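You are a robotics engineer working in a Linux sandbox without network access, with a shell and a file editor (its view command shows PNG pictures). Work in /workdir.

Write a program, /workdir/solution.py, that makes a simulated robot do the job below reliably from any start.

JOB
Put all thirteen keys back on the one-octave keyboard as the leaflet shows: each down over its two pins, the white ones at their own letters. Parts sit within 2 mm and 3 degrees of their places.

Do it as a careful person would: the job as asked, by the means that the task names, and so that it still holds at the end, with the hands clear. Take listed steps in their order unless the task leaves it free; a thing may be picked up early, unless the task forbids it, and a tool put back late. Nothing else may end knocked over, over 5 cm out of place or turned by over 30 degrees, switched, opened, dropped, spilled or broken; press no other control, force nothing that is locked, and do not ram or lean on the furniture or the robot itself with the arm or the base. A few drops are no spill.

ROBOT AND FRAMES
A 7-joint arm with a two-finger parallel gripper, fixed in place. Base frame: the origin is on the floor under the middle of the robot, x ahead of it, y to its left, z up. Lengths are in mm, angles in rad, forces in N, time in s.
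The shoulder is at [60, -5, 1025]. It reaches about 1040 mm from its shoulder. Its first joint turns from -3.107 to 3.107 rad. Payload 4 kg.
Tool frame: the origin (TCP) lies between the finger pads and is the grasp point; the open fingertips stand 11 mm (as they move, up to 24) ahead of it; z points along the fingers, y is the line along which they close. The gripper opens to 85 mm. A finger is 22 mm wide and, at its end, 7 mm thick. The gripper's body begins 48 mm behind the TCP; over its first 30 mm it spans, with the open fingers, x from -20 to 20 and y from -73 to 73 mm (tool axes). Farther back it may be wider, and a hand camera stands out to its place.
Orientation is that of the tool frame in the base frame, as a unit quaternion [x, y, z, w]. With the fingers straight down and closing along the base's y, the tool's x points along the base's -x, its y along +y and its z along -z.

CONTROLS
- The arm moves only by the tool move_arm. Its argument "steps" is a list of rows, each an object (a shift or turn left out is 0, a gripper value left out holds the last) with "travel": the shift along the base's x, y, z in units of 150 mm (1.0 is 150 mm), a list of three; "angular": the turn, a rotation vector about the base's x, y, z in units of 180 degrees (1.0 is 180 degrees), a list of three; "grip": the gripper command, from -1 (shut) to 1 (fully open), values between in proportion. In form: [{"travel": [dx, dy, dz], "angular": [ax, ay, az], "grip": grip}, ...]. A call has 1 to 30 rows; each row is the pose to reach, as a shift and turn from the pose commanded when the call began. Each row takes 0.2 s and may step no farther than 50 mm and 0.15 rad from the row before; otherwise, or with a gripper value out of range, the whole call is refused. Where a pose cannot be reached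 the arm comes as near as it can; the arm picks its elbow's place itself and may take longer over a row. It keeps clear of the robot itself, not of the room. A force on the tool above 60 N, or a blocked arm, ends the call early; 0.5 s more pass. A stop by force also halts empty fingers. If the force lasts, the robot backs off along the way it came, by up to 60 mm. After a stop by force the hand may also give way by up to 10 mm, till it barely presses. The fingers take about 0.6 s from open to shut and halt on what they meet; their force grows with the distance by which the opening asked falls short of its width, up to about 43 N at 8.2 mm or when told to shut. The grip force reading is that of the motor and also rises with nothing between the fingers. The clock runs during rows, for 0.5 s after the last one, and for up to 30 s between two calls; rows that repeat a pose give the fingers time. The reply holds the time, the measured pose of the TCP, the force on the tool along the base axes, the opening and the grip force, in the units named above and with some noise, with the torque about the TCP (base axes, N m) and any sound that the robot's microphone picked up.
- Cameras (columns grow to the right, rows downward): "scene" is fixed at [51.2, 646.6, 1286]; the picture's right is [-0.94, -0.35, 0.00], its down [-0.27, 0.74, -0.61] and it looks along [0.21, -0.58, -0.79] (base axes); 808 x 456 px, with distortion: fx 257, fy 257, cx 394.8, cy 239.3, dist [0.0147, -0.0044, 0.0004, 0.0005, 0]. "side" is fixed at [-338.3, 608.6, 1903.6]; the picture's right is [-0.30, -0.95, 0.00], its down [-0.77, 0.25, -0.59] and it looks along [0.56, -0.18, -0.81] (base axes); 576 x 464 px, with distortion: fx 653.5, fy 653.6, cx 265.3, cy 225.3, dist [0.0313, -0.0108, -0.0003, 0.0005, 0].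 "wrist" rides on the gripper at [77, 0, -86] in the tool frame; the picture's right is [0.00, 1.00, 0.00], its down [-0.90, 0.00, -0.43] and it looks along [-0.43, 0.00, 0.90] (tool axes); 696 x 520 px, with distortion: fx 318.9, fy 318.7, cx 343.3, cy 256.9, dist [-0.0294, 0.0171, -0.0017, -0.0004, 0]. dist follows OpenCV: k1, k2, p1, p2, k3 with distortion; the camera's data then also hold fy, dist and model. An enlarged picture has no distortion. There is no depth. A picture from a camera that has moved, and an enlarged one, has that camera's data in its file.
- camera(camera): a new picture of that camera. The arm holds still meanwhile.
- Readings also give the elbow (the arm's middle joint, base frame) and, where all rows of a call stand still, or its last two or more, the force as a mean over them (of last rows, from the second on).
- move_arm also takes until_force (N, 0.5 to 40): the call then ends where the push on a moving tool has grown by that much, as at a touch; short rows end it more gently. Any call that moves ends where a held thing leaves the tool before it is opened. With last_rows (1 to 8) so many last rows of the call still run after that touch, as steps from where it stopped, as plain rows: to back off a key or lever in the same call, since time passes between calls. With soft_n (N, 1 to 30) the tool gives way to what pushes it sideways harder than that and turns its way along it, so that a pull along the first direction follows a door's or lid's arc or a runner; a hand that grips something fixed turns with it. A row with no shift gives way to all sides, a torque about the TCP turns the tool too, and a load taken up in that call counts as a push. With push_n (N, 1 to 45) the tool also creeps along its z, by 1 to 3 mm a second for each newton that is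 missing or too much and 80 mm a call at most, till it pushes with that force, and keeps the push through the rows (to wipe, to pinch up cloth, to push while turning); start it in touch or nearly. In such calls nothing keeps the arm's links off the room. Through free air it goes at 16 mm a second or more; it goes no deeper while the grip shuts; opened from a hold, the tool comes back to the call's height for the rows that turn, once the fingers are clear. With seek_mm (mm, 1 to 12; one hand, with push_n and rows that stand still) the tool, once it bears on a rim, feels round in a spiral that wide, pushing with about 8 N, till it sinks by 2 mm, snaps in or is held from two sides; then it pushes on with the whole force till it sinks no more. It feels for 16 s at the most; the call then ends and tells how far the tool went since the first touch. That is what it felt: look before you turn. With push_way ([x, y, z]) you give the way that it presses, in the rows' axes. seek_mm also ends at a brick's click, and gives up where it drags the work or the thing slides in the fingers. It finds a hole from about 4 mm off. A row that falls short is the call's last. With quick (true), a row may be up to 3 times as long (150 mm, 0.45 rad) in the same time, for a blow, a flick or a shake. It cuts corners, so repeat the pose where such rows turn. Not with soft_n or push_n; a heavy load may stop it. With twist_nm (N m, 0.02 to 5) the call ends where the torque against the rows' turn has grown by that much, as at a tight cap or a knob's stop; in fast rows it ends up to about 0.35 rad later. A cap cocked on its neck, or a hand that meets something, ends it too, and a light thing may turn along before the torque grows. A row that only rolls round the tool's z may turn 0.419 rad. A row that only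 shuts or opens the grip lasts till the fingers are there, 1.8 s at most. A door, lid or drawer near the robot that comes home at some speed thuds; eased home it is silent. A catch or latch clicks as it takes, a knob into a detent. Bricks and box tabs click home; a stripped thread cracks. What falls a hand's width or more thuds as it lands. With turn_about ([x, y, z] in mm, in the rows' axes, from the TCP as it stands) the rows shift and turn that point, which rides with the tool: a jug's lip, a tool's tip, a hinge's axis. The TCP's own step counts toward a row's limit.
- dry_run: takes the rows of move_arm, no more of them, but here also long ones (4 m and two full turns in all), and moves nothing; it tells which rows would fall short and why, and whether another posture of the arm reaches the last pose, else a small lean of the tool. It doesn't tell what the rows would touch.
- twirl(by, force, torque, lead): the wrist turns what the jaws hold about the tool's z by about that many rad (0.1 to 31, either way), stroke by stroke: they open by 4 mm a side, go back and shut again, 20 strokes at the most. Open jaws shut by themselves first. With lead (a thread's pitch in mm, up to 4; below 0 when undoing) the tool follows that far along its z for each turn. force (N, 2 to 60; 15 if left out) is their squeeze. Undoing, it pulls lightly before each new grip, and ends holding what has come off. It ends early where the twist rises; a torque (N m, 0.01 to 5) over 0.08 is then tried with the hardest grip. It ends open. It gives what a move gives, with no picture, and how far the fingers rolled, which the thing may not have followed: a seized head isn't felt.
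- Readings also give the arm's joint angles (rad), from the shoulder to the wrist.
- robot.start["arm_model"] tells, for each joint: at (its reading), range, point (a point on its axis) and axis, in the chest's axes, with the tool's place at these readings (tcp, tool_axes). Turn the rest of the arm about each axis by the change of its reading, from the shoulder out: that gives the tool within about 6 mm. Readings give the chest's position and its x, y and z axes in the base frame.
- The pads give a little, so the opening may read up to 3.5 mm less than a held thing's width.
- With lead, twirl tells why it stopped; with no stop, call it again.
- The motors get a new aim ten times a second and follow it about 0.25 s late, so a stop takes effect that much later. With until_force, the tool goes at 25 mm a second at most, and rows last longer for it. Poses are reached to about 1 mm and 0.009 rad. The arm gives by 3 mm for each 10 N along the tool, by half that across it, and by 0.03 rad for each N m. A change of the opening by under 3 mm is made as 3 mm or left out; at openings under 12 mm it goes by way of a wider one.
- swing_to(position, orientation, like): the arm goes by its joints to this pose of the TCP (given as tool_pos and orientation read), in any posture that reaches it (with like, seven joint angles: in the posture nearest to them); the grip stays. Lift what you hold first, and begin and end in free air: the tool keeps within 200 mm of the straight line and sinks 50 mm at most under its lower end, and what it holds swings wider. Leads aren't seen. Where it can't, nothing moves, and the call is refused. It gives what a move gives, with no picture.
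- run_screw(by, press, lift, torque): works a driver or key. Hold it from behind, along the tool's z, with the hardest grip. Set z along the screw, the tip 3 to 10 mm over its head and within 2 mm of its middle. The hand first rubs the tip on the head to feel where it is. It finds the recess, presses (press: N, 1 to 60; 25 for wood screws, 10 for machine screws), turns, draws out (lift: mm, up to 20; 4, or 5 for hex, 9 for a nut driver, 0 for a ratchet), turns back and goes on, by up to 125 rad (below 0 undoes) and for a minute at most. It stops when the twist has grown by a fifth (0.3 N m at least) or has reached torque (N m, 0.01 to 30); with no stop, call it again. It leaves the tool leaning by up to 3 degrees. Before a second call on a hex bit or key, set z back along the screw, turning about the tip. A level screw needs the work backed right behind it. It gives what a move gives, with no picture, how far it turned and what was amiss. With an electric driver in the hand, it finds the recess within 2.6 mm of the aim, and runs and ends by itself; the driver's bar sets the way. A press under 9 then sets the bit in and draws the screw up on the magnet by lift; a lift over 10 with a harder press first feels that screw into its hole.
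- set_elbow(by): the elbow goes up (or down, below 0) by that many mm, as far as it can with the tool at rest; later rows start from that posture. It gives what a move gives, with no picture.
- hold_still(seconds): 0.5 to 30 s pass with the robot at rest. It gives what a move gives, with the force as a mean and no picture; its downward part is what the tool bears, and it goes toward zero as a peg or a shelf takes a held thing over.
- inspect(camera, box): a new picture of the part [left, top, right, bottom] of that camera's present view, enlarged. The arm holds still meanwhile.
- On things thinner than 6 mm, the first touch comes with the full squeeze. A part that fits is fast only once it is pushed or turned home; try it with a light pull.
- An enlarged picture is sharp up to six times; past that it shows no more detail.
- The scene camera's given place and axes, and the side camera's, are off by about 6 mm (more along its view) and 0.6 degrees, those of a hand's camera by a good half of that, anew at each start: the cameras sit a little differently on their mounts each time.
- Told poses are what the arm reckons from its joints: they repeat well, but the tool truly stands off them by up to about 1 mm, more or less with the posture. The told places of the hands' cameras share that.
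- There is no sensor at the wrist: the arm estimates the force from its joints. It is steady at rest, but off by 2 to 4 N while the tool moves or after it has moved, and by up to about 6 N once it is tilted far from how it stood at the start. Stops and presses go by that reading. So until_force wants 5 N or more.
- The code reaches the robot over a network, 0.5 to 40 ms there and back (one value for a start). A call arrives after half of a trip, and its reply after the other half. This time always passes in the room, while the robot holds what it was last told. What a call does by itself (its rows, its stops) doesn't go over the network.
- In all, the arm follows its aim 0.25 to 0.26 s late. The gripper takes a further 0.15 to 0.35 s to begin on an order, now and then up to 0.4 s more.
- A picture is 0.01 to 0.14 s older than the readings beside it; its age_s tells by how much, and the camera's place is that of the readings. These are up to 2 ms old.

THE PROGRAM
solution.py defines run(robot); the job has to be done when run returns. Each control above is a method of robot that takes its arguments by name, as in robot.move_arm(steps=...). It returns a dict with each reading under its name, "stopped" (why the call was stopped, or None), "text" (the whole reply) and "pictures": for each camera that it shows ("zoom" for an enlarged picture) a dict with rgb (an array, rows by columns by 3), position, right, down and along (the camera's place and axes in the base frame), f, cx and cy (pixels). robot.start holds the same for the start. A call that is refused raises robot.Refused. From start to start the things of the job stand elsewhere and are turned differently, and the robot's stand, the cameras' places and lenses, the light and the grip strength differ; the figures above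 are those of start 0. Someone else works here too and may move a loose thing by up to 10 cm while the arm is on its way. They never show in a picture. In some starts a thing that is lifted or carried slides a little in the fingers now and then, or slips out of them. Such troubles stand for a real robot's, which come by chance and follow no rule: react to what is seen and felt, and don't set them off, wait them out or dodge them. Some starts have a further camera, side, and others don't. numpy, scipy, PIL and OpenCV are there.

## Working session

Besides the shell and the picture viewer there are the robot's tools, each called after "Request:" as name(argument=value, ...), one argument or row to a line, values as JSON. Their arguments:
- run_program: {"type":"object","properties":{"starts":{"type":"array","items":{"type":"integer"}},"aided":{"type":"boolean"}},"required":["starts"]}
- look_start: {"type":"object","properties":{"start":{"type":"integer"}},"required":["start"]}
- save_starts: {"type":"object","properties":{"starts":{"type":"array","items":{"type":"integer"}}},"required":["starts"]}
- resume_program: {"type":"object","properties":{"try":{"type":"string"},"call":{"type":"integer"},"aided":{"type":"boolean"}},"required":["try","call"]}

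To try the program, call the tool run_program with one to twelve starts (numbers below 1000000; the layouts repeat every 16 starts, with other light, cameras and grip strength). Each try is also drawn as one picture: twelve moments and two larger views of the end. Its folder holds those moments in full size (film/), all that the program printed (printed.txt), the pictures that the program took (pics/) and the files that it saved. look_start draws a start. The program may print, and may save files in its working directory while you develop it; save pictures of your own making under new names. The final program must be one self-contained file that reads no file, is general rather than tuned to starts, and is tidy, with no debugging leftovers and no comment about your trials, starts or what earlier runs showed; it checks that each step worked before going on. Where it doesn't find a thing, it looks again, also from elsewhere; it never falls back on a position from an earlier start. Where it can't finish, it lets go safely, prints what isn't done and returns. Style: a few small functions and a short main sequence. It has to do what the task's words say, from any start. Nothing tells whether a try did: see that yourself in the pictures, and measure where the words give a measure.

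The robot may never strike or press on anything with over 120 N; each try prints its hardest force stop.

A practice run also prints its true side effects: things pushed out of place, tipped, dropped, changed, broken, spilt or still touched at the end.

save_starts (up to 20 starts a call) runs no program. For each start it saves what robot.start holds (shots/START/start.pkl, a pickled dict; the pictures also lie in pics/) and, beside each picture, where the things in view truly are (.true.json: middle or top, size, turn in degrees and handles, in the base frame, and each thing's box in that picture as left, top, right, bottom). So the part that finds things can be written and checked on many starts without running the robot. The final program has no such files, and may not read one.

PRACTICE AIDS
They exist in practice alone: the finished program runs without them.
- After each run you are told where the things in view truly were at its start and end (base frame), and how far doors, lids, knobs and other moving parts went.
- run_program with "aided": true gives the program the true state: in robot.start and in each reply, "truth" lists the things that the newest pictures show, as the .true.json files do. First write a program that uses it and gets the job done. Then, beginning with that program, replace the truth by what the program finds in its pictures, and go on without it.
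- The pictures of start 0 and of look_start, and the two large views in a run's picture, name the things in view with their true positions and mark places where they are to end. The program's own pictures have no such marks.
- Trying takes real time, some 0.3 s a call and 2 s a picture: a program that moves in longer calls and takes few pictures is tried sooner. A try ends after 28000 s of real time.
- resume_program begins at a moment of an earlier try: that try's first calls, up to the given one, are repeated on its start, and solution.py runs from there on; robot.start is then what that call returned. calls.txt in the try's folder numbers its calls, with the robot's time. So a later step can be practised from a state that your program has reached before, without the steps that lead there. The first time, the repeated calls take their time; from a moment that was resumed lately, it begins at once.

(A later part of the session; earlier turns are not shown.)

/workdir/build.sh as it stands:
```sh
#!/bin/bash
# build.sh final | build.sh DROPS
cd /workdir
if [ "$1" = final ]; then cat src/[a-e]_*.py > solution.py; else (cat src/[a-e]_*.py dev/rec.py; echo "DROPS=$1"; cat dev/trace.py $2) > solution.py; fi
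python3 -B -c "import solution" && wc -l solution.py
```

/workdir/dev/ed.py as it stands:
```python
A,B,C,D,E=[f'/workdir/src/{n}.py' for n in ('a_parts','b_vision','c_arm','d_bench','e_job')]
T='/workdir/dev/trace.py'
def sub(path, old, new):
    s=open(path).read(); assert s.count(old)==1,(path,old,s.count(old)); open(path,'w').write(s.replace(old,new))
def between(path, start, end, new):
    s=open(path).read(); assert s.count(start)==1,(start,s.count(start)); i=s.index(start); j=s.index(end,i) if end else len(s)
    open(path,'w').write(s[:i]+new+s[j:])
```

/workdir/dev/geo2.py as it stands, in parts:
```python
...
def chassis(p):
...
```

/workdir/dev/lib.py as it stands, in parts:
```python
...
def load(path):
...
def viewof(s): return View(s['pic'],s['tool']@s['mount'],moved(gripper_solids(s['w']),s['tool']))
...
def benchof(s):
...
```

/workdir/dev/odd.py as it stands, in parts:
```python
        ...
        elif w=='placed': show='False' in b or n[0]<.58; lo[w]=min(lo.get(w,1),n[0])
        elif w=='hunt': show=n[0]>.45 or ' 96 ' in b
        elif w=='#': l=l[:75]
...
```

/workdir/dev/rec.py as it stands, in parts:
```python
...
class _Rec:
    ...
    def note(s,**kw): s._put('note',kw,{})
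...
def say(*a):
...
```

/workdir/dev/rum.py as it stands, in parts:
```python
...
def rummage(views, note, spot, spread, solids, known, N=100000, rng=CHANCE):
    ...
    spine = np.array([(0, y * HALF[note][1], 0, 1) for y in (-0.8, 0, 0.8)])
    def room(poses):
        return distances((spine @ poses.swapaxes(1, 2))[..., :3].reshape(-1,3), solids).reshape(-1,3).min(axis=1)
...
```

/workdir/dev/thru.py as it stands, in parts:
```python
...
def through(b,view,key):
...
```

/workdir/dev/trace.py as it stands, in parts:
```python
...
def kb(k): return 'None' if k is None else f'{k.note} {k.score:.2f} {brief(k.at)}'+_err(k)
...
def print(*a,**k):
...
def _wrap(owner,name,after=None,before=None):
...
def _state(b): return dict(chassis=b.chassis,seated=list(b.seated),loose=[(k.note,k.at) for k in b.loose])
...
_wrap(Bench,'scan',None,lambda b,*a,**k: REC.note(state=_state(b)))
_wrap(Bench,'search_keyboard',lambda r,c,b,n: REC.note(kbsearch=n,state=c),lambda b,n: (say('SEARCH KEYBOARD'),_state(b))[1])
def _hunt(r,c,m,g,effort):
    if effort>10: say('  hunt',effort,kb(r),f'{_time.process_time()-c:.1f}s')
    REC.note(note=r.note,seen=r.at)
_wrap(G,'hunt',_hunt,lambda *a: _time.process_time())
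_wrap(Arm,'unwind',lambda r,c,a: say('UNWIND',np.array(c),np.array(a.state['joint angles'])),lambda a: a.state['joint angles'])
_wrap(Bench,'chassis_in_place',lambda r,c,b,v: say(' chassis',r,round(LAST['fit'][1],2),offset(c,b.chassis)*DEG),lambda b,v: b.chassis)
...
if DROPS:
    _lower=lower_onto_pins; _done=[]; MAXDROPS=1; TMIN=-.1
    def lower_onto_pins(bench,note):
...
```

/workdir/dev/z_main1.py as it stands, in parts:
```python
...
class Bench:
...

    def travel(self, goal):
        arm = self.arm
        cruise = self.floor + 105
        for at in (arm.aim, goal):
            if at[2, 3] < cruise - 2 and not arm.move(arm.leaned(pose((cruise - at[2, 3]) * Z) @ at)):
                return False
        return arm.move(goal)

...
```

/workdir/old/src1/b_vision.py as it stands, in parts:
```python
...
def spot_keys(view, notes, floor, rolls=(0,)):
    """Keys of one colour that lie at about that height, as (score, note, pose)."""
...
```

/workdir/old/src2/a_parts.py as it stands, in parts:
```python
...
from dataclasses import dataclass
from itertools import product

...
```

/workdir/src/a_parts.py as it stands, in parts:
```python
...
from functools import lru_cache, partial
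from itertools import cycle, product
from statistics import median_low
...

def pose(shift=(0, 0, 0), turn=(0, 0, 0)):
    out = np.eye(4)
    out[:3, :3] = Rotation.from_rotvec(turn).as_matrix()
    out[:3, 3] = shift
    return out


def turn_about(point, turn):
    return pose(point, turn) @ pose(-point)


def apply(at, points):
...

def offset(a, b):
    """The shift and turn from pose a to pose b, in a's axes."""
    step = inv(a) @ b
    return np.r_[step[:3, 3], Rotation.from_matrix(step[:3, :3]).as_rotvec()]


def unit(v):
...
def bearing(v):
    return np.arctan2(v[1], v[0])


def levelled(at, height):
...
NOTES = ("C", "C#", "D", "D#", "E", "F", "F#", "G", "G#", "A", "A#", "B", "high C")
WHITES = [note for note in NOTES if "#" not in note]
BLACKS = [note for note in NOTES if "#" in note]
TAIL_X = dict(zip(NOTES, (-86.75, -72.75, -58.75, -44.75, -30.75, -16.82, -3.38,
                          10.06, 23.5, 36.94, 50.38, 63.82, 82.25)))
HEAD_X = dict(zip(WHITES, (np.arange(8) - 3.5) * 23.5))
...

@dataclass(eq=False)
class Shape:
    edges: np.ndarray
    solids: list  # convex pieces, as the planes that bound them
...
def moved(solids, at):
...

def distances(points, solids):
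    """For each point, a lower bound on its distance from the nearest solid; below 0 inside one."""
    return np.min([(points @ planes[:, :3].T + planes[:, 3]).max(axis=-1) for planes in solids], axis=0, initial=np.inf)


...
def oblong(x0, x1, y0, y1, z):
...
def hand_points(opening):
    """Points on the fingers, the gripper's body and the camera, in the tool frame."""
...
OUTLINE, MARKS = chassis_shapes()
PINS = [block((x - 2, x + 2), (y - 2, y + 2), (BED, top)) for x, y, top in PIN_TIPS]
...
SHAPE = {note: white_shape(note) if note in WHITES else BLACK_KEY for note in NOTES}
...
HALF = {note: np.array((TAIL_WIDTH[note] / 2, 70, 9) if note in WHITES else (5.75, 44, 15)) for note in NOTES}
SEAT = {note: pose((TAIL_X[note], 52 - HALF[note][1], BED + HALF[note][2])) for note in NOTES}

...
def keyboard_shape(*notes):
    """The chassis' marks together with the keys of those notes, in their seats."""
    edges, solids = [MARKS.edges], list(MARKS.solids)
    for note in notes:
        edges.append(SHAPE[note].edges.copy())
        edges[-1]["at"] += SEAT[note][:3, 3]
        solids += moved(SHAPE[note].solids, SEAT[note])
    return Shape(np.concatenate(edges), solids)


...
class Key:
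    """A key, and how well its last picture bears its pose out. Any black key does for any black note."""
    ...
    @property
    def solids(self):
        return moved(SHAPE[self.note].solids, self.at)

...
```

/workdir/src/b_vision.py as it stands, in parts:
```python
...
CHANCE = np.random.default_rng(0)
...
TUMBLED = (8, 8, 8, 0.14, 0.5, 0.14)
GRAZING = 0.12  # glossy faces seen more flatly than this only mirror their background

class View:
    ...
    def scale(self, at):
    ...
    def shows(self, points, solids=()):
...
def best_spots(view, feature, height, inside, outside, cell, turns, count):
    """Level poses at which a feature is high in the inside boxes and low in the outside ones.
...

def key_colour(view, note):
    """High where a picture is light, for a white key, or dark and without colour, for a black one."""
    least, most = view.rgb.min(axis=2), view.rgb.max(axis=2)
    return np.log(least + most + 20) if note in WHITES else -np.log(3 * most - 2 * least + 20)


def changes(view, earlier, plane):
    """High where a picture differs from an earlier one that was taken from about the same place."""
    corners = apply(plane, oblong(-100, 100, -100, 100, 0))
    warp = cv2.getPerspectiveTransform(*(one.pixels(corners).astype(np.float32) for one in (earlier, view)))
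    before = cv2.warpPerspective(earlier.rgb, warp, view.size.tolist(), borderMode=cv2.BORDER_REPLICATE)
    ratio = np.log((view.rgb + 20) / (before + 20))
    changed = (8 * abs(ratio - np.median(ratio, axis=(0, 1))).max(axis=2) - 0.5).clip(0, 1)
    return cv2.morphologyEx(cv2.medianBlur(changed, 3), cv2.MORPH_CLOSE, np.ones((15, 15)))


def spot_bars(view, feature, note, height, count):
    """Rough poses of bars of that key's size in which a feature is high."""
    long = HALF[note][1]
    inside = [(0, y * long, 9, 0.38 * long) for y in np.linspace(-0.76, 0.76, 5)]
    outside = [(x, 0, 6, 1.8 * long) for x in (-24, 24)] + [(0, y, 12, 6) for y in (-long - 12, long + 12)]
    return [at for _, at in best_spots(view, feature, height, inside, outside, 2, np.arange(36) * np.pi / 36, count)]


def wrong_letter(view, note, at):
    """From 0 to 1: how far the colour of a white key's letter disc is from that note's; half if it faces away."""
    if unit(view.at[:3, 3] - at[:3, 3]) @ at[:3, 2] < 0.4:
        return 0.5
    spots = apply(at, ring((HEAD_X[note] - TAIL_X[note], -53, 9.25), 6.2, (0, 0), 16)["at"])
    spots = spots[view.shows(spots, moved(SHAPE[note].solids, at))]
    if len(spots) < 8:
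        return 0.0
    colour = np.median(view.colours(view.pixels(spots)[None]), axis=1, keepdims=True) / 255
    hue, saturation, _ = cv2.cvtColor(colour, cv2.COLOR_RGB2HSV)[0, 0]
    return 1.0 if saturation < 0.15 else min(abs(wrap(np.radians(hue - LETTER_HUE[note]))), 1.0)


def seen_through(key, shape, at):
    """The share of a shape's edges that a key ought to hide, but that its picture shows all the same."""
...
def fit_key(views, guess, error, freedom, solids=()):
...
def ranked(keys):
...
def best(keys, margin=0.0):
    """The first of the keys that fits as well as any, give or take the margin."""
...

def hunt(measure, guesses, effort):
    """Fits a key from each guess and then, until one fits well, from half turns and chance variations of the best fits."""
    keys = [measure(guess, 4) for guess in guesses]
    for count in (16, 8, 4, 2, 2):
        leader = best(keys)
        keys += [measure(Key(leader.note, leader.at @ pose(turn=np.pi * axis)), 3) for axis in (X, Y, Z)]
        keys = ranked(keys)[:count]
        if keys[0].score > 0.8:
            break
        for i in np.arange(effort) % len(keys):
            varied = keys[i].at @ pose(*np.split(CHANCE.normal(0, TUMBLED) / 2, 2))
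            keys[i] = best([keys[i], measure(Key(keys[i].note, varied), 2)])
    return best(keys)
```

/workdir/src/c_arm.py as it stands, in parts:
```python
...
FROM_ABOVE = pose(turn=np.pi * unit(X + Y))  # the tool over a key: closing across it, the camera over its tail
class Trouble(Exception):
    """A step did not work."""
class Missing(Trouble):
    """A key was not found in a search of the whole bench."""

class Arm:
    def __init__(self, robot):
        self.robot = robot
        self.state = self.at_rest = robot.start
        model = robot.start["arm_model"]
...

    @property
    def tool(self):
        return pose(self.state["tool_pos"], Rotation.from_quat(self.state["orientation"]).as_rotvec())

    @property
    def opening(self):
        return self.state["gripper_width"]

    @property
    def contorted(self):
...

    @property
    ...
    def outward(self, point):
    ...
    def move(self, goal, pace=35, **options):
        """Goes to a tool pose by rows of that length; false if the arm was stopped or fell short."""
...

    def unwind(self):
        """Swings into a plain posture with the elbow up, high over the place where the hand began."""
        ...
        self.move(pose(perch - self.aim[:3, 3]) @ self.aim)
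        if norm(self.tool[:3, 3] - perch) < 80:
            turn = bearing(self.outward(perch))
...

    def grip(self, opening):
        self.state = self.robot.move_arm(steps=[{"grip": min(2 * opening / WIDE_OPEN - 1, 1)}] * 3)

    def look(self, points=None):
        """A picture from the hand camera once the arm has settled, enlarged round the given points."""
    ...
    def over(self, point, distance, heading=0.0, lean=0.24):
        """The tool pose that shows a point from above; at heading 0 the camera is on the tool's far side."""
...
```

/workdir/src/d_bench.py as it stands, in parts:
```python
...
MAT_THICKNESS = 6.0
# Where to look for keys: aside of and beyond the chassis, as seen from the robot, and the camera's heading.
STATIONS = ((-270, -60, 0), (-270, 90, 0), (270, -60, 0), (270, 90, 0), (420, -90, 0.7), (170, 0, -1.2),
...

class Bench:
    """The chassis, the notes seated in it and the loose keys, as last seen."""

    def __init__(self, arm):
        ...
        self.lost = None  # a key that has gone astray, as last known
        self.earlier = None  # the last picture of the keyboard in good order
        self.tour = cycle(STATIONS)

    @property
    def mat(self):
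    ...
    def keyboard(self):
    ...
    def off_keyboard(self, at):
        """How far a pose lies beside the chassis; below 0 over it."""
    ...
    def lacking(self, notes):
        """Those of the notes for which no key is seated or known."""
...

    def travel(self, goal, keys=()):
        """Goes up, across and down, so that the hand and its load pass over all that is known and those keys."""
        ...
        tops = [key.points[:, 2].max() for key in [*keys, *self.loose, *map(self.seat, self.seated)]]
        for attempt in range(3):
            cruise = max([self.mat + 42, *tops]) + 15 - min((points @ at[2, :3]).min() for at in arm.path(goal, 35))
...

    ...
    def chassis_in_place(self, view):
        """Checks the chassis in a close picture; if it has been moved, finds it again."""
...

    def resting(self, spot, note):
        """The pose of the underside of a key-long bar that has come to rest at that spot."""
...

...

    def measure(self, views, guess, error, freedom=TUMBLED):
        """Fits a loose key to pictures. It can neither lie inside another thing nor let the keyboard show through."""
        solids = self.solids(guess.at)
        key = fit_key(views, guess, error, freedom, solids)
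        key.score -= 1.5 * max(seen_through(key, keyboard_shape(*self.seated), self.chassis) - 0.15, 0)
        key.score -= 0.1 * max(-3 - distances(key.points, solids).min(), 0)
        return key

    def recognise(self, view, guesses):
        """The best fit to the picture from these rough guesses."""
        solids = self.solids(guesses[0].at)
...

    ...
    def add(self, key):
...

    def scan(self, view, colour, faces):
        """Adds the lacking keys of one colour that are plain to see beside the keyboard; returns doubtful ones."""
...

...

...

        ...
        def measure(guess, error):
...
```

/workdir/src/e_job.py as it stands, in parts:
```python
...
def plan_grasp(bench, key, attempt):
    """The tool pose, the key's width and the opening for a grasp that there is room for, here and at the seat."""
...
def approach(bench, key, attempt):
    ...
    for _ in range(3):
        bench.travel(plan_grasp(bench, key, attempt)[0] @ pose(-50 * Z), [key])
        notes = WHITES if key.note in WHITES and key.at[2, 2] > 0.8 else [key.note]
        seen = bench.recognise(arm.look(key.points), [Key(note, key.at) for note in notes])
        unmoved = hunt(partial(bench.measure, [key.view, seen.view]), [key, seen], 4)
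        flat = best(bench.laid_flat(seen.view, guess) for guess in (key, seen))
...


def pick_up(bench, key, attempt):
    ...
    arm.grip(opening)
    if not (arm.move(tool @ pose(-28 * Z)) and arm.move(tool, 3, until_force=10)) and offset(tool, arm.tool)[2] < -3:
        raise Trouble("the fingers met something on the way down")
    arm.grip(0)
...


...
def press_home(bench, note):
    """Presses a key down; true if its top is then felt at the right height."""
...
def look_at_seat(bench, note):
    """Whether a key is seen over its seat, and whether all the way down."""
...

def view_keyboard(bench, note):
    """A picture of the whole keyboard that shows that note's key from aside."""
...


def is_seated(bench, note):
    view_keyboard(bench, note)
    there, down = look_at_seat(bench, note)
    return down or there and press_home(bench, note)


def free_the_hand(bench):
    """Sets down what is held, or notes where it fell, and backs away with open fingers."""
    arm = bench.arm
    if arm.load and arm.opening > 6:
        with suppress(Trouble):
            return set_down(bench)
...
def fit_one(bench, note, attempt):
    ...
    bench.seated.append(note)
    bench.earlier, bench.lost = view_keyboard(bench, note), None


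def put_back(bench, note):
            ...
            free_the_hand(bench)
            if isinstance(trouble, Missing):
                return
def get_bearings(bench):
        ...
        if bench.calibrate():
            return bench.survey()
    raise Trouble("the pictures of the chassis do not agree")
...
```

```bash
cd /workdir; cat > /tmp/e1.py <<'EOF'
exec(open('/workdir/dev/ed.py').read())
between(A,'def pose(','def turn_about','''def pose(shift=(0, 0, 0), turn=(0, 0, 0)):
    """A pose from a shift and a rotation vector, or a stack of poses from lists of them."""
    out = np.zeros((*np.shape(turn)[:-1], 4, 4))
    out[..., :3, :3], out[..., :3, 3], out[..., 3, 3] = Rotation.from_rotvec(turn).as_matrix(), shift, 1
    return out


''')
sub(A,'''def offset(a, b):''','''def apply_each(poses, points):
    return points @ poses[:, :3, :3].swapaxes(1, 2) + poses[:, None, :3, 3]


def offset(a, b):''')
sub(A,'return np.arctan2(v[1], v[0])','return np.arctan2(v[..., 1], v[..., 0])')
sub(A,'''def distances(points, solids):''','''def joined(parts):
    """One shape out of several, each given with its pose."""
    edges, solids = [], []
    for shape, at in parts:
        part, turn = shape.edges.copy(), at[:3, :3].T
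        part["at"], part["along"], part["faces"] = apply(at, part["at"]), part["along"] @ turn, part["faces"] @ turn
        edges.append(part)
        solids += moved(shape.solids, at)
    return Shape(np.concatenate(edges), solids)


def distances(points, solids):''')
between(A,'    edges, solids = [MARKS.edges]','\n\n@dataclass','''    return joined([(MARKS, pose()), *((SHAPE[note], SEAT[note]) for note in notes)])
''')
sub(A,'''SEAT = {note''','''SPINE = {note: np.outer((-0.8, 0, 0.8), HALF[note] * Y) for note in NOTES}
SEAT = {note''')

between(B,'def changes(','def spot_bars','')
between(B,'def key_colour(','def wrong_letter','''def spot_keys(view, note, height):
    """Rough poses of bars of that key's size that are light, for a white key, or dark and without colour."""
    least, most, long = view.rgb.min(axis=2), view.rgb.max(axis=2), HALF[note][1]
    colour = np.log(least + most + 20) if note in WHITES else -np.log(3 * most - 2 * least + 20)
    inside = [(0, y * long, 9, 0.38 * long) for y in np.linspace(-0.76, 0.76, 5)]
    outside = [(x, 0, 6, 1.8 * long) for x in (-24, 24)] + [(0, y, 12, 6) for y in (-long - 12, long + 12)]
    return [at for _, at in best_spots(view, colour, height, inside, outside, 2, np.arange(36) * np.pi / 36, 25)]


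''')
between(B,'def hunt(',None,'''def strokes(view, points, ahead):
    """The pixels of these points, and the ways that lead from them to the points ahead."""
    pixels = view.pixels(points)
    return pixels, bearing(view.pixels(ahead) - pixels)


def cells(view, pixels, ways):
    columns, rows = np.moveaxis((pixels + 0.5).clip(0, view.size - 1).astype(int), -1, 0)
    return np.rint(ways * WAYS / np.pi).astype(int) % WAYS, rows, columns


def gap_maps(view, pixels, ways):
    """For each way and pixel, the distance to the nearest of these strokes that runs about that way."""
    maps = np.ones((WAYS, *view.size[::-1]), np.uint8)
    for lean in (-0.5, 0.5):
        maps[cells(view, pixels, ways + lean * np.pi / WAYS)] = 0
    return np.array([cv2.distanceTransform(one, cv2.DIST_L2, 3) for one in maps]).clip(max=99)


def strange_edges(view, known):
    """Gap maps of the edges in a picture that belong neither to the gripper nor to a known shape."""
    dx, dy = (cv2.Sobel(125 * np.log(view.rgb + 25), -1, *order) for order in ((1, 0), (0, 1)))
    rows, columns = np.nonzero(cv2.Canny(np.int16(dx), np.int16(dy), 30, 70, L2gradient=True))
    pixels, ways = np.c_[columns, rows], np.angle(np.square(1j * dx - dy)[rows, columns].sum(axis=1)) / 2
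    edges = known.edges[view.shows(known.edges["at"], known.solids)]
    points = edges["at"] + np.arange(-5, 5.5, 0.5)[:, None, None] * edges["along"]
    strange = gap_maps(view, *strokes(view, points[:-1], points[1:]))[cells(view, pixels, ways)] > view.f / 140
    strange &= view.shows(apply(view.at, np.c_[pixels - view.centre, 0 * rows + view.f]))
    return gap_maps(view, pixels[strange], ways[strange])


def rough_poses(views, note, spot, spread, known):
    """Poses of a key round a spot that lay it along strange edges: very many are drawn, and the best varied by chance."""
    maps = [strange_edges(view, known) for view in views]

    def merit(poses, blur):
        edges = SHAPE[note].edges[::2 * blur]
        points, ahead = (apply_each(poses, edges["at"] + step * edges["along"]) for step in (0, 1))
        value = 1.0 * (distances(apply_each(poses, SPINE[note]), known.solids).min(axis=1) > 1)
        for view, gaps in zip(views, maps):
            eyes = apply_each(inv(poses), view.at[None, :3, 3])[:, 0]
            facing = (np.inner(eyes, edges["faces"]) > (edges["faces"] * edges["at"][:, None]).sum(axis=2) + 20).any(axis=2)
            misses = gaps[cells(view, *strokes(view, points, ahead))] / (blur * view.scale(spot))
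            value *= (facing / (1 + misses ** 2)).sum(axis=1) / (facing.sum(axis=1) + 3)
        return value

    draws = CHANCE.uniform(-1, 1, (120000, 6))
    shifts, angles = (draws[:, :3] + Z) * (spread, spread, 32), draws[:, 3:] ** (1, 3, 1) * (np.pi, 0.6, np.pi)
    shifts[::20, 2], angles[::20, 1] = HALF[note][1], np.pi / 2
    poses = spot @ pose(shifts, Rotation.from_euler("ZXY", angles).as_rotvec())
    poses = poses[abs(distances(apply_each(poses, SPINE[note]), known.solids).min(axis=1) - 12) < 11]
    merits = merit(poses, 3)
    for count, blur, rounds in ((4000, 3, 12), (1000, 2, 40), (250, 1, 80)):
        poses = poses[merits.argsort()[-count:]]
        merits = merit(poses, blur)
        for _ in range(rounds):
            steps = CHANCE.normal(0, (1, 4, 1, 0.03, 0.2, 0.03), (count, 6)) * CHANCE.uniform(0, blur, (count, 1))
            steps[:, 4] += np.pi / 2 * CHANCE.integers(-4, 4, count).clip(0)
            varied = poses @ pose(steps[:, :3], steps[:, 3:]) @ pose(turn=np.outer(CHANCE.random(count) < 0.2, np.pi * Z))
            values = merit(varied, blur)
            poses[values > merits], merits = varied[values > merits], np.maximum(values, merits)
    return poses[merits.argsort()[-30:]]


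def hunt(measure, guesses):
    """Fits a key from each guess, and then from chance variations and half turns of the best fits."""
    keys = [measure(guess, 4) for guess in guesses]
    for count in (8, 4, 2, 1):
        keys = ranked(keys)[:count]
        varied = [key.at @ pose(*np.split(CHANCE.normal(0, TUMBLED) / 2, 2)) for key in keys * (16 // count)]
        varied += [keys[0].at @ pose(turn=np.pi * axis) for axis in (X, Y, Z)]
        keys += [measure(Key(keys[0].note, at), 2.5) for at in varied]
    return best(keys)
''')
sub(B,'''GRAZING =''','''WAYS = 12  # how many directions of edges a rough search tells apart
GRAZING =''')

sub(C,'''    def unwind(self):''','''    def swing_to(self, joints):
        start, model = self.robot.start, self.robot.start["arm_model"]
        at = tool_pose(start)
        for point, axis, turn in list(zip(model["point"], model["axis"], joints - model["at"]))[::-1]:
            at = turn_about(np.add(point, start["chest position"]), np.multiply(turn, axis)) @ at
        self.state = self.robot.swing_to(position=at[:3, 3].tolist(), like=joints.tolist(),
                                         orientation=Rotation.from_matrix(at[:3, :3]).as_quat().tolist())
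        self.aim, self.readings = self.tool, 1

    def unwind(self):''')
between(C,'        if norm(self.tool[:3, 3] - perch) < 80:','    def grip','''        joints = np.array(self.state["joint angles"])
        plain = np.array([bearing(self.outward(perch)), 0.3, 0, 1.25, 0, 1.59, 0])
        raised = np.array([0, -0.4, 0, 0, 0, 0, 0])
        for count in (1, 6):
            with suppress(self.robot.Refused):
                for t in np.arange(1, count + 1) / count:
                    self.swing_to(joints + t * (plain - joints) + np.sin(np.pi * t) * raised)
                return

''')
sub(C,'''        return pose(self.state["tool_pos"], Rotation.from_quat(self.state["orientation"]).as_rotvec())
''','''        return tool_pose(self.state)
''')
sub(C,'''class Arm:''','''def tool_pose(state):
    return pose(state["tool_pos"], Rotation.from_quat(state["orientation"]).as_rotvec())


class Arm:''')

sub(D,'''        self.earlier = None  # the last picture of the keyboard in good order
        self.tour = cycle(STATIONS)
''','')
sub(A,'from itertools import cycle, product','from itertools import product')
between(D,'    def solids(self','    def room(','''    @property
    def table(self):
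        return np.array([[0, 0, 1, MAT_THICKNESS + 2 - self.mat]])

    def solids(self, near, pins=False):
        solids = moved(self.keyboard.solids + PINS * pins, self.chassis) + [s for key in self.loose for s in key.solids]
        return [self.table] + [planes for planes in solids if distances(near[:3, 3], [planes]) < (180 if pins else 100)]

''')
between(D,'    def travel(','        for attempt','''    def travel(self, goal):
        """Goes up, across and down, so that the hand and its load pass over all that is known."""
        arm = self.arm
        points = np.r_[hand_points(20), arm.load.points] if arm.load else hand_points(20)
        tops = [key.points[:, 2].max() for key in [self.lost, *self.loose, *map(self.seat, self.seated)] if key]
''')
between(D,'    def resting(','    def recognise','''    def measure(self, views, guess, error, freedom=TUMBLED):
        """Fits a loose key to pictures. It can neither lie inside another thing nor let the keyboard show through."""
        solids = self.solids(guess.at)
        key = fit_key(views, guess, error, freedom, solids)
        key.score -= 1.5 * max(seen_through(key, keyboard_shape(*self.seated), self.chassis) - 0.15, 0)
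        key.score -= 0.1 * max(-3 - distances(key.points, solids).min(), 0)
        key.score -= 0.2 * max(-distances(apply(key.at, SPINE[key.note]), solids).min(), 0)
        return key

''')
between(D,'    def scan(',None,'''    def upright(self, spot, notes):
        """The ways in which keys for these notes might lie upright along a spot on the mat."""
        return [Key(note, levelled(spot, self.mat + HALF[note][2]) @ pose(turn=turn * Z)) for note in notes for turn in (0, np.pi)]

    def scan(self, view, colour):
        """Adds the lacking keys of one colour that lie upright beside the keyboard, confirmed by enlarged pictures."""
        def kinds():
            return self.lacking(colour)[:None if colour is WHITES else 1]

        def wanted(at):
            unclaimed = all(distances(at[:3, 3], key.solids) > 4 for key in self.loose)
            return kinds() and unclaimed and self.off_keyboard(at) > 0 and unit(view.at[:3, 3] - at[:3, 3])[2] > 0.7

        spots = filter(wanted, spot_keys(view, colour[0], self.mat + 14))
        rough = [self.recognise(view, self.upright(spot, kinds()[:1] + kinds()[1:][-1:])) for spot in spots]
        for key in ranked(rough)[:6]:
            if key.score > 0.35 and wanted(key.at):
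                key = self.recognise(self.arm.look(key.points), self.upright(key.at, kinds()))
                if key.score > 0.8:
                    self.add(key)

    def stations(self):
        """Level poses that between them cover the bench, each with the heading of the camera for it."""
        ahead = pose(self.chassis[:3, 3], (bearing(self.arm.outward(self.chassis[:3, 3])) - np.pi / 2) * Z)
        return [(ahead @ pose((x, y, 0)), heading) for x, y, heading in STATIONS]

    def survey(self, notes, stations):
        """Looks down from one station after another until there are keys for these notes."""
        for spot, heading in stations:
            if self.lacking(notes):
                with suppress(Trouble):
                    self.travel(self.arm.over(spot[:3, 3], 360, heading))
                    view = self.arm.look()
                    for colour in (WHITES, BLACKS):
                        self.scan(view, colour)

    def look_round(self, note, spot, spread):
        """Looks at a spot from both sides; the best fit of a key for that note so near to it, however it lies."""
        views = []
        for x in (-85, 85):
            self.travel(spot @ pose((x, -10, 175)) @ FROM_ABOVE)
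            views.append(self.arm.look(apply(spot, oblong(-1, 1, -1, 1, 0.3) * (spread + HALF[note][1]))))
        known = joined([(keyboard_shape(*self.seated), self.chassis), (OUTLINE, self.chassis),
                        *((SHAPE[key.note], key.at) for key in self.loose)])
        poses = rough_poses(views, note, spot, spread, Shape(known.edges, [self.table, *known.solids]))
        return hunt(partial(self.measure, views), [Key(note, at) for at in poses])

    def rummage(self, notes, spots):
        """Searches round one spot after another for lacking keys of one kind; returns those that stay doubtful."""
        doubtful = []
        for spot in spots:
            if self.lacking(notes):
                with suppress(Trouble):
                    key = self.look_round(notes[0], spot, 130)
                    if key.score > 0.35:
                        key = self.look_round(notes[0], levelled(key.at, self.mat), 25)
                    (self.add if key.score > 0.65 else doubtful.append)(key)
        return doubtful

    def find(self, note):
        """A loose key for that note, the nearest to the keyboard; searches while one of its kind is lacking."""
        kind = [note] if note in WHITES else BLACKS
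        last_seen = [levelled(self.lost.at, self.mat)] if self.lost else []
        if self.lost and self.lost.score > 0.6:
            self.add(self.lost)
        self.survey(kind, [(spot, 0) for spot in last_seen])
        doubtful = self.rummage(kind, [*last_seen, self.chassis])
        self.survey(kind, self.stations())
        doubtful += self.rummage(kind, [spot for spot, _ in self.stations()])
        if self.lacking(kind) and doubtful and best(doubtful).score > 0.45:
            self.add(best(doubtful))
        keys = [key for key in self.loose if SHAPE[key.note] is SHAPE[note]]
        if not keys:
            raise Missing("no key for it is to be seen")
        return min(keys, key=lambda key: self.off_keyboard(key.at) + 500 * key.at[2, 2])
''')
between(D,'# Where to look for keys','\n\nclass Bench','''# Where to look for keys: right of and beyond the chassis, as seen from the robot, and the camera's heading.
STATIONS = ((270, -60, 0), (270, 90, 0), (-270, -60, 0), (-270, 90, 0), (-420, -90, 0.7), (-170, 0, -1.2),
            (0, -80, 0), (0, 60, 0), (170, 0, 1.2), (420, -90, -0.7))
''')

sub(E,'''        bench.travel(plan_grasp(bench, key, attempt)[0] @ pose(-50 * Z), [key])''','''        bench.travel(plan_grasp(bench, key, attempt)[0] @ pose(-50 * Z))''')
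sub(E,'''hunt(partial(bench.measure, [key.view, seen.view]), [key, seen], 4)''','''best(bench.measure([key.view, seen.view], guess, 4) for guess in (key, seen))''')
sub(E,'''    if not (arm.move(tool @ pose(-28 * Z)) and arm.move(tool, 3, until_force=10)) and offset(tool, arm.tool)[2] < -3:
''','''    arrived = arm.move(tool @ pose(-28 * Z)) and arm.move(tool, 3, until_force=10)
    if not arrived and offset(tool, arm.tool)[2] < (-3 if attempt < 2 else -15):
''')
sub(E,'''    bench.earlier, bench.lost = view_keyboard(bench, note), None
''','''    bench.lost = None
''')
between(E,'def view_keyboard(','def free_the_hand','''def is_seated(bench, note):
    """Looks at a note's seat from aside, and presses its key if that stands high."""
    for _ in range(3):
        bench.travel(bench.chassis @ pose((-65 * np.sign(TAIL_X[note]), -10, 140)) @ FROM_ABOVE)
        if bench.chassis_in_place(bench.arm.look()):
            there, down = look_at_seat(bench, note)
            return down or there and press_home(bench, note)
    raise Trouble("the keyboard cannot be made out")


''')
sub(E,'''            if isinstance(trouble, Missing):''','''            if isinstance(trouble, Missing) or setbacks > 7:''')

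sub(T,'''_wrap(Bench,'search_keyboard',lambda r,c,b,n: REC.note(kbsearch=n,state=c),lambda b,n: (say('SEARCH KEYBOARD'),_state(b))[1])
def _hunt(r,c,m,g,effort):
    if effort>10: say('  hunt',effort,kb(r),f'{_time.process_time()-c:.1f}s')
    REC.note(note=r.note,seen=r.at)
_wrap(G,'hunt',_hunt,lambda *a: _time.process_time())
''','''def _hunt(r,c,b,n,spot,spread):
    say('ROUND',spread,kb(r),f'{_time.process_time()-c:.0f}s')
    REC.note(note=r.note,seen=r.at,round=(spot,spread),state=_state(b))
_wrap(Bench,'look_round',_hunt,lambda *a: _time.process_time())
''')
EOF
python3 /tmp/e1.py && ./build.sh 0.35 && cd dev && cat > t_k3.py <<'E'
from lib import *
for a in sys.argv[1:]: exec(a)
C=[c for c in pickle.load(open('kbcases.pkl','rb'))]
for c in C:
    b=benchof(c); note=c['note']; views=[viewof(c['shots'][0]),viewof(c['shots'][2])]
    t=(c['truth'] or [dict(centre=(0,0,0),tilt=-1)])[0]; mid=((HEAD_X[note]-TAIL_X[note]) if note in WHITES else 0,0,0)
    err=lambda at: norm(apply(at,mid)-t['centre'])
    known = joined([(keyboard_shape(*b.seated), b.chassis), (OUTLINE, b.chassis),*((SHAPE[key.note], key.at) for key in b.loose)])
    t0=time.time(); P=rough_poses(views,note,b.chassis,130,Shape(known.edges,[b.table,*known.solids]))[::-1]; t1=time.time()
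    e=np.array([err(p) for p in P]); r=np.nonzero(e<4)[0]
    k=hunt(partial(b.measure,views),[Key(note,p) for p in P])
    print(c['run'][-4:],c['call'],note,f'e {e[0]:.0f} rank',r[:1],len(r),f'final {k.score:.2f} e {err(k.at):.0f} tilt {np.degrees(np.arccos(k.at[2,2])):.0f}/{t["tilt"]}  {t1-t0:.1f}s {time.time()-t1:.1f}s')
E
python3 t_k3.py
```

```text
1326 solution.py
t122 45 C# e 20 rank [6] 2 final 0.92 e 0 tilt 8/8  4.3s 2.9s
t122 62 C# e 6 rank [2] 9 final 0.87 e 1 tilt 90/90  4.2s 2.8s
t122 178 C# e 952 rank [] 0 final 0.54 e 983 tilt 137/-1  4.2s 2.5s
t122 217 D# e 9 rank [1] 5 final 0.87 e 0 tilt 23/21  4.1s 3.3s
t122 234 D# e 5 rank [2] 5 final 0.61 e 1 tilt 1/0  3.9s 3.3s
t122 270 F# e 2 rank [0] 5 final 0.88 e 1 tilt 1/0  4.1s 3.2s
t122 287 F# e 3 rank [0] 8 final 0.83 e 2 tilt 92/90  4.1s 3.5s
7003 326 E e 927 rank [] 0 final 0.18 e 942 tilt 116/-1  4.7s 1.1s
7003 744 E e 972 rank [] 0 final 0.58 e 992 tilt 102/-1  4.5s 2.7s
7020 226 G e 1 rank [0] 4 final 0.84 e 1 tilt 1/0  4.6s 3.2s
7020 802 G# e 1 rank [0] 1 final 0.81 e 1 tilt 54/54  4.1s 3.5s
7020 1116 C e 2 rank [0] 2 final 0.46 e 2 tilt 0/0  4.5s 3.6s
7020 1175 G e 1 rank [0] 11 final 0.86 e 1 tilt 0/0  4.8s 3.9s
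7037 137 E e 5 rank [3] 4 final 0.82 e 1 tilt 42/42  4.9s 2.6s
7037 297 A e 1 rank [0] 12 final 0.92 e 0 tilt 0/0  5.0s 3.3s
7037 932 A e 2 rank [0] 8 final 0.84 e 1 tilt 0/0  5.4s 3.5s
7037 1628 D# e 967 rank [] 0 final 0.58 e 988 tilt 174/-1  4.3s 3.0s
7037 1744 A# e 4 rank [0] 7 final 0.95 e 1 tilt 1/0  4.4s 4.0s
7037 1827 A e 2 rank [0] 10 final 0.96 e 1 tilt 0/0  5.2s 4.1s
7037 2666 C# e 974 rank [] 0 final 0.00 e 926 tilt 173/-1  4.6s 2.6s
7054 371 high C e 1 rank [0] 15 final 0.94 e 0 tilt 0/0  5.0s 3.6s
```

```bash
cd /workdir; cat > /tmp/e2.py <<'EOF'
exec(open('/workdir/dev/ed.py').read())
between(B,'def rough_poses(','def hunt(','''def edge_support(view, gaps, note, poses, blur):
    """For many poses of a key at once, the share of its edges that lie within about blur mm of a stroke."""
    edges = SHAPE[note].edges[::2 * blur]
    points, ahead = (apply_each(poses, edges["at"] + step * edges["along"]) for step in (0, 1))
    eyes = apply_each(inv(poses), view.at[None, :3, 3])
    facing = (np.inner(eyes[:, 0], edges["faces"]) > (edges["faces"] * edges["at"][:, None]).sum(axis=2) + 20).any(axis=2)
    misses = gaps[cells(view, *strokes(view, points, ahead))] * norm(eyes, axis=2) / (view.f * blur)
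    return (facing / (1 + misses ** 2)).sum(axis=1) / (facing.sum(axis=1) + 3)


def scattered(note, spot, spread, solids):
    """Very many chance poses of a key round a spot, lying or standing near enough to the solids to rest on them."""
    draws = CHANCE.uniform(-1, 1, (120000, 6))
    shifts, angles = (draws[:, :3] + Z) * (spread, spread, 32), draws[:, 3:] ** (1, 3, 1) * (np.pi, 0.6, np.pi)
    shifts[::20, 2], angles[::20, 1] = HALF[note][1], np.pi / 2
    poses = spot @ pose(shifts, Rotation.from_euler("ZXY", angles).as_rotvec())
    return poses[abs(distances(apply_each(poses, SPINE[note]), solids).min(axis=1) - 12) < 11]


def sift(poses, merit):
    """Narrows many poses down to a few of high merit, trying chance steps and turns on those that are left."""
    merits = merit(poses, 3)
    for count, blur, rounds in ((4000, 3, 12), (1000, 2, 40), (250, 1, 100)):
        poses = poses[merits.argsort()[-count:]]
        merits = merit(poses, blur)
        for _ in range(rounds):
            steps = CHANCE.normal(0, (1, 4, 1, 0.03, 0.2, 0.03), (count, 6)) * CHANCE.uniform(0, blur, (count, 1))
            steps[:, 4] += np.pi / 2 * CHANCE.integers(-4, 4, count).clip(0)
            varied = poses @ pose(steps[:, :3], steps[:, 3:]) @ pose(turn=np.outer(CHANCE.random(count) < 0.2, np.pi * Z))
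            values = merit(varied, blur)
            poses[values > merits], merits = varied[values > merits], np.maximum(values, merits)
    return poses[merits.argsort()[-30:]]


''')
between(D,'    def look_round(','    def rummage','''    def make_out(self, views, note, spot, spread):
        """The best fit of a key round a spot, however it lies, to the edges that nothing known accounts for."""
        known = joined([(keyboard_shape(*self.seated), self.chassis), (OUTLINE, self.chassis),
                        *((SHAPE[key.note], key.at) for key in self.loose)])
        maps, solids = [strange_edges(view, known) for view in views], [self.table, *known.solids]

        def merit(poses, blur):
            free = distances(apply_each(poses, SPINE[note]), solids).min(axis=1) > 1
            return free * np.sqrt(np.prod([edge_support(*pair, note, poses, blur) for pair in zip(views, maps)], axis=0))

        def measure(guess, error):
            key = self.measure(views, guess, error)
            key.m = merit(key.at[None], 1)[0]
            key.score -= 2 * max(0.35 - merit(key.at[None], 1)[0], 0)
            return key

        return hunt(measure, [Key(note, at) for at in sift(scattered(note, spot, spread, solids), merit)])

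    def look_round(self, note, spot, spread):
        """Looks at a spot from both sides for a key that lies so near to it."""
        views = []
        for x in (-85, 85):
            self.travel(spot @ pose((x, -10, 175)) @ FROM_ABOVE)
            views.append(self.arm.look(apply(spot, oblong(-1, 1, -1, 1, 0.3) * (spread + HALF[note][1]))))
        return self.make_out(views, note, spot, spread)

''')
EOF
python3 /tmp/e2.py && cd dev && cat > t_k3.py <<'E'
from lib import *
for a in sys.argv[1:]: exec(a)
C=[c for c in pickle.load(open('kbcases.pkl','rb'))]
for c in C:
    b=benchof(c); note=c['note']; views=[viewof(c['shots'][0]),viewof(c['shots'][2])]
    t=(c['truth'] or [dict(centre=(0,0,0),tilt=-1)])[0]; mid=((HEAD_X[note]-TAIL_X[note]) if note in WHITES else 0,0,0)
    err=lambda at: norm(apply(at,mid)-t['centre'])
    t0=time.time(); k=b.make_out(views,note,b.chassis,130)
    print(c['run'][-4:],c['call'],note,f'final {k.score:.2f} m {getattr(k,"m",0):.2f} e {err(k.at):.0f} tilt {np.degrees(np.arccos(k.at[2,2])):.0f}/{t["tilt"]} {time.time()-t0:.1f}s')
E
python3 t_k3.py
```

```text
t122 45 C# final 0.92 m 0.54 e 0 tilt 8/8 7.4s
t122 62 C# final 0.87 m 0.65 e 1 tilt 90/90 7.3s
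t122 178 C# final 0.22 m 0.19 e 979 tilt 44/-1 7.2s
t122 217 D# final 0.85 m 0.63 e 0 tilt 21/21 8.2s
t122 234 D# final 0.62 m 0.62 e 1 tilt 1/0 8.2s
t122 270 F# final 0.89 m 0.69 e 1 tilt 1/0 8.5s
t122 287 F# final 0.83 m 0.54 e 2 tilt 92/90 8.9s
7003 326 E final -0.12 m 0.35 e 929 tilt 121/-1 7.2s
7003 744 E final 0.19 m 0.22 e 984 tilt 90/-1 8.3s
7020 226 G final 0.84 m 0.60 e 0 tilt 1/0 9.2s
7020 802 G# final 0.82 m 0.56 e 1 tilt 54/54 8.1s
7020 1116 C final 0.46 m 0.56 e 2 tilt 0/0 8.9s
7020 1175 G final 0.85 m 0.65 e 1 tilt 0/0 9.0s
7037 137 E final 0.82 m 0.60 e 1 tilt 42/42 8.1s
7037 297 A final 0.93 m 0.74 e 0 tilt 0/0 8.5s
7037 932 A final 0.84 m 0.67 e 1 tilt 0/0 8.6s
7037 1628 D# final 0.43 m 0.32 e 978 tilt 174/-1 7.3s
7037 1744 A# final 0.95 m 0.70 e 1 tilt 1/0 8.1s
7037 1827 A final 0.96 m 0.77 e 1 tilt 0/0 9.4s
7037 2666 C# final -0.03 m 0.11 e 994 tilt 9/-1 8.2s
7054 371 high C final 0.94 m 0.64 e 0 tilt 0/0 8.6s
```

```bash
cd /workdir; cat > /tmp/e3.py <<'EOF'
exec(open('/workdir/dev/ed.py').read())
sub(D,'''            key.m = merit(key.at[None], 1)[0]
''','')
sub(D,'max(0.35 - merit(','max(0.45 - merit(')
sub(D,'(self.add if key.score > 0.65 else doubtful.append)(key)','(self.add if key.score > 0.58 else doubtful.append)(key)')
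sub(D,'best(doubtful).score > 0.45','best(doubtful).score > 0.4')
sub(D,'''                    if key.score > 0.35:
                        key = self.look_round''','''                    if key.score > 0.25:
                        key = self.look_round''')
sub(D,'if self.lost and self.lost.score > 0.6:','if self.lost and self.lost.score > 0.6 and self.lost not in self.loose:')
sub(E,'return bench.survey()','return bench.survey(NOTES, bench.stations())')
s=open('/workdir/dev/odd.py').read().replace("elif w=='hunt': show=n[0]>.45 or ' 96 ' in b","elif w=='SETDOWN': l=l[:l.index('err')+6].replace(' 0.00 ',' ')\n        elif w=='UNWIND': show=not l.startswith('[3]')")
open('/workdir/dev/odd.py','w').write("import signal; signal.signal(signal.SIGPIPE,signal.SIG_DFL)\n"+s)
EOF
python3 /tmp/e3.py; sed -i 's/MAXDROPS=1; TMIN=-.1/MAXDROPS=1; TMIN=.1/' dev/trace.py; ./build.sh 0.4
```

```text
1341 solution.py
```

Request:
run_program(
  starts=[7020,7037,7071],
  aided=true,
)

```text
start 7020: the program ran to its end; ended at 1247 s after 1002 calls; force stops 0; side effects: none; picture: runs/021_start7020/film.png
truly, at the start (base frame, mm): keyboard chassis middle [519.0, 416.0, 764.0], turned -45.0 degrees; white key middle [617.0, 201.0, 755.0], turned -45.0 degrees; white key middle [304.0, 512.0, 755.0], turned -45.0 degrees; white key middle [691.0, 128.0, 755.0], turned -45.0 degrees; white key middle [202.0, 600.0, 755.0], turned 133.0 degrees; white key middle [341.0, 476.0, 755.0], turned -45.0 degrees; white key middle [654.0, 164.0, 755.0], turned -45.0 degrees; white key middle [267.0, 549.0, 755.0], turned -45.0 degrees; white key middle [580.0, 238.0, 755.0], turned -45.0 degrees; black key middle [360.0, 667.0, 761.0], turned -45.0 degrees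; black key middle [402.0, 624.0, 761.0], turned -45.0 degrees; black key middle [445.0, 582.0, 761.0], turned -45.0 degrees; black key middle [697.0, 332.0, 761.0], turned -45.0 degrees; black key middle [743.0, 286.0, 761.0], turned -45.0 degrees; work mat middle [506.0, 403.0, 743.0], turned -45.0 degrees
truly, at the end (base frame, mm): keyboard chassis middle [519.0, 416.0, 764.0], turned -45.0 degrees; white key middle [448.0, 461.0, 775.0], turned -45.0 degrees; white key middle [465.0, 444.0, 775.0], turned -45.0 degrees; white key middle [481.0, 427.0, 775.0], turned -45.0 degrees; white key middle [498.0, 411.0, 775.0], turned -45.0 degrees; white key middle [514.0, 394.0, 775.0], turned -45.0 degrees; white key middle [531.0, 378.0, 775.0], turned -45.0 degrees; white key middle [548.0, 362.0, 775.0], turned -45.0 degrees; white key middle [565.0, 345.0, 775.0], turned -45.0 degrees; black key middle [560.0, 386.0, 781.0], turned -45.0 degrees; black key middle [522.0, 423.0, 781.0], turned -45.0 degrees; black key middle [472.0, 472.0, 781.0], turned -45.0 degrees; black key middle [493.0, 453.0, 781.0], turned -45.0 degrees; black key middle [541.0, 405.0, 781.0], turned -45.0 degrees; work mat middle [506.0, 403.0, 743.0], turned -45.0 degrees; leaflet middle [695.0, 642.0, 873.0], turned -40.0 degrees
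D: injected drop
D: it did not come down in its seat
E: injected drop
E: the arm was held up on its way
B: injected drop
high C: injected drop
C#: injected drop
C#: it slipped out of the fingers
All thirteen keys are in their seats.

start 7037: the program ran to its end; ended at 1069 s after 776 calls; force stops 0; side effects: none; picture: runs/021_start7037/film.png
truly, at the start (base frame, mm): keyboard chassis middle [378.0, 346.0, 764.0], turned -45.0 degrees; white key middle [477.0, 131.0, 755.0], turned -45.0 degrees; white key middle [163.0, 443.0, 755.0], turned -45.0 degrees; white key middle [564.0, 4.0, 754.0], turned -138.0 degrees; white key middle [89.0, 516.0, 755.0], turned -45.0 degrees; white key middle [200.0, 406.0, 755.0], turned -45.0 degrees; white key middle [514.0, 95.0, 755.0], turned -45.0 degrees; white key middle [126.0, 479.0, 755.0], turned -45.0 degrees; white key middle [440.0, 168.0, 755.0], turned -45.0 degrees; black key middle [219.0, 597.0, 761.0], turned -45.0 degrees; black key middle [262.0, 555.0, 761.0], turned -45.0 degrees; black key middle [304.0, 513.0, 761.0], turned -45.0 degrees; black key middle [556.0, 262.0, 761.0], turned -45.0 degrees; black key middle [602.0, 217.0, 761.0], turned -45.0 degrees; work mat middle [366.0, 333.0, 743.0], turned -45.0 degrees
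truly, at the end (base frame, mm): keyboard chassis middle [378.0, 346.0, 764.0], turned -45.0 degrees; white key middle [307.0, 391.0, 775.0], turned -45.0 degrees; white key middle [324.0, 375.0, 775.0], turned -45.0 degrees; white key middle [341.0, 358.0, 775.0], turned -45.0 degrees; white key middle [357.0, 341.0, 775.0], turned -45.0 degrees; white key middle [374.0, 325.0, 775.0], turned -45.0 degrees; white key middle [390.0, 309.0, 775.0], turned -45.0 degrees; white key middle [408.0, 292.0, 775.0], turned -45.0 degrees; white key middle [424.0, 275.0, 775.0], turned -45.0 degrees; black key middle [419.0, 316.0, 781.0], turned -45.0 degrees; black key middle [382.0, 354.0, 781.0], turned -45.0 degrees; black key middle [332.0, 403.0, 781.0], turned -45.0 degrees; black key middle [352.0, 383.0, 781.0], turned -45.0 degrees; black key middle [401.0, 335.0, 781.0], turned -45.0 degrees; work mat middle [366.0, 333.0, 743.0], turned -45.0 degrees; leaflet middle [614.0, 505.0, 873.0], turned -44.0 degrees
C: injected drop
E: injected drop
G: injected drop
A: injected drop
high C: injected drop
D#: injected drop
F#: injected drop
G#: injected drop
All thirteen keys are in their seats.

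start 7071: the program ran to its end; ended at 1228 s after 865 calls; force stops 0; side effects: none; picture: runs/021_start7071/film.png
truly, at the start (base frame, mm): keyboard chassis middle [530.0, 346.0, 764.0], turned -45.0 degrees; white key middle [628.0, 132.0, 755.0], turned -45.0 degrees; white key middle [315.0, 444.0, 755.0], turned -45.0 degrees; white key middle [713.0, 27.0, 756.0], turned -9.0 degrees; white key middle [151.0, 562.0, 749.0], turned -19.0 degrees; white key middle [352.0, 407.0, 755.0], turned -45.0 degrees; white key middle [665.0, 95.0, 755.0], turned -45.0 degrees; white key middle [279.0, 481.0, 755.0], turned -45.0 degrees; white key middle [591.0, 168.0, 755.0], turned -45.0 degrees; black key middle [372.0, 598.0, 761.0], turned -45.0 degrees; black key middle [414.0, 556.0, 761.0], turned -45.0 degrees; black key middle [457.0, 513.0, 761.0], turned -45.0 degrees; black key middle [708.0, 262.0, 761.0], turned -45.0 degrees; black key middle [754.0, 216.0, 761.0], turned -45.0 degrees; work mat middle [518.0, 334.0, 743.0], turned -45.0 degrees
truly, at the end (base frame, mm): keyboard chassis middle [530.0, 347.0, 764.0], turned -45.0 degrees; white key middle [459.0, 392.0, 775.0], turned -45.0 degrees; white key middle [476.0, 376.0, 775.0], turned -45.0 degrees; white key middle [493.0, 359.0, 775.0], turned -45.0 degrees; white key middle [509.0, 342.0, 775.0], turned -45.0 degrees; white key middle [525.0, 325.0, 775.0], turned -45.0 degrees; white key middle [542.0, 309.0, 775.0], turned -45.0 degrees; white key middle [560.0, 292.0, 775.0], turned -45.0 degrees; white key middle [576.0, 276.0, 775.0], turned -45.0 degrees; black key middle [572.0, 316.0, 781.0], turned -45.0 degrees; black key middle [504.0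, 384.0, 781.0], turned -45.0 degrees; black key middle [552.0, 336.0, 781.0], turned -45.0 degrees; black key middle [485.0, 404.0, 781.0], turned -45.0 degrees; black key middle [534.0, 355.0, 781.0], turned -45.0 degrees; work mat middle [518.0, 334.0, 743.0], turned -45.0 degrees; leaflet middle [756.0, 569.0, 873.0], turned -42.0 degrees
C: it is no longer where it was seen
D: injected drop
G: injected drop
high C: injected drop
C#: injected drop
D#: injected drop
D#: it is no longer where it was seen
F#: injected drop
A#: injected drop
All thirteen keys are in their seats.
```

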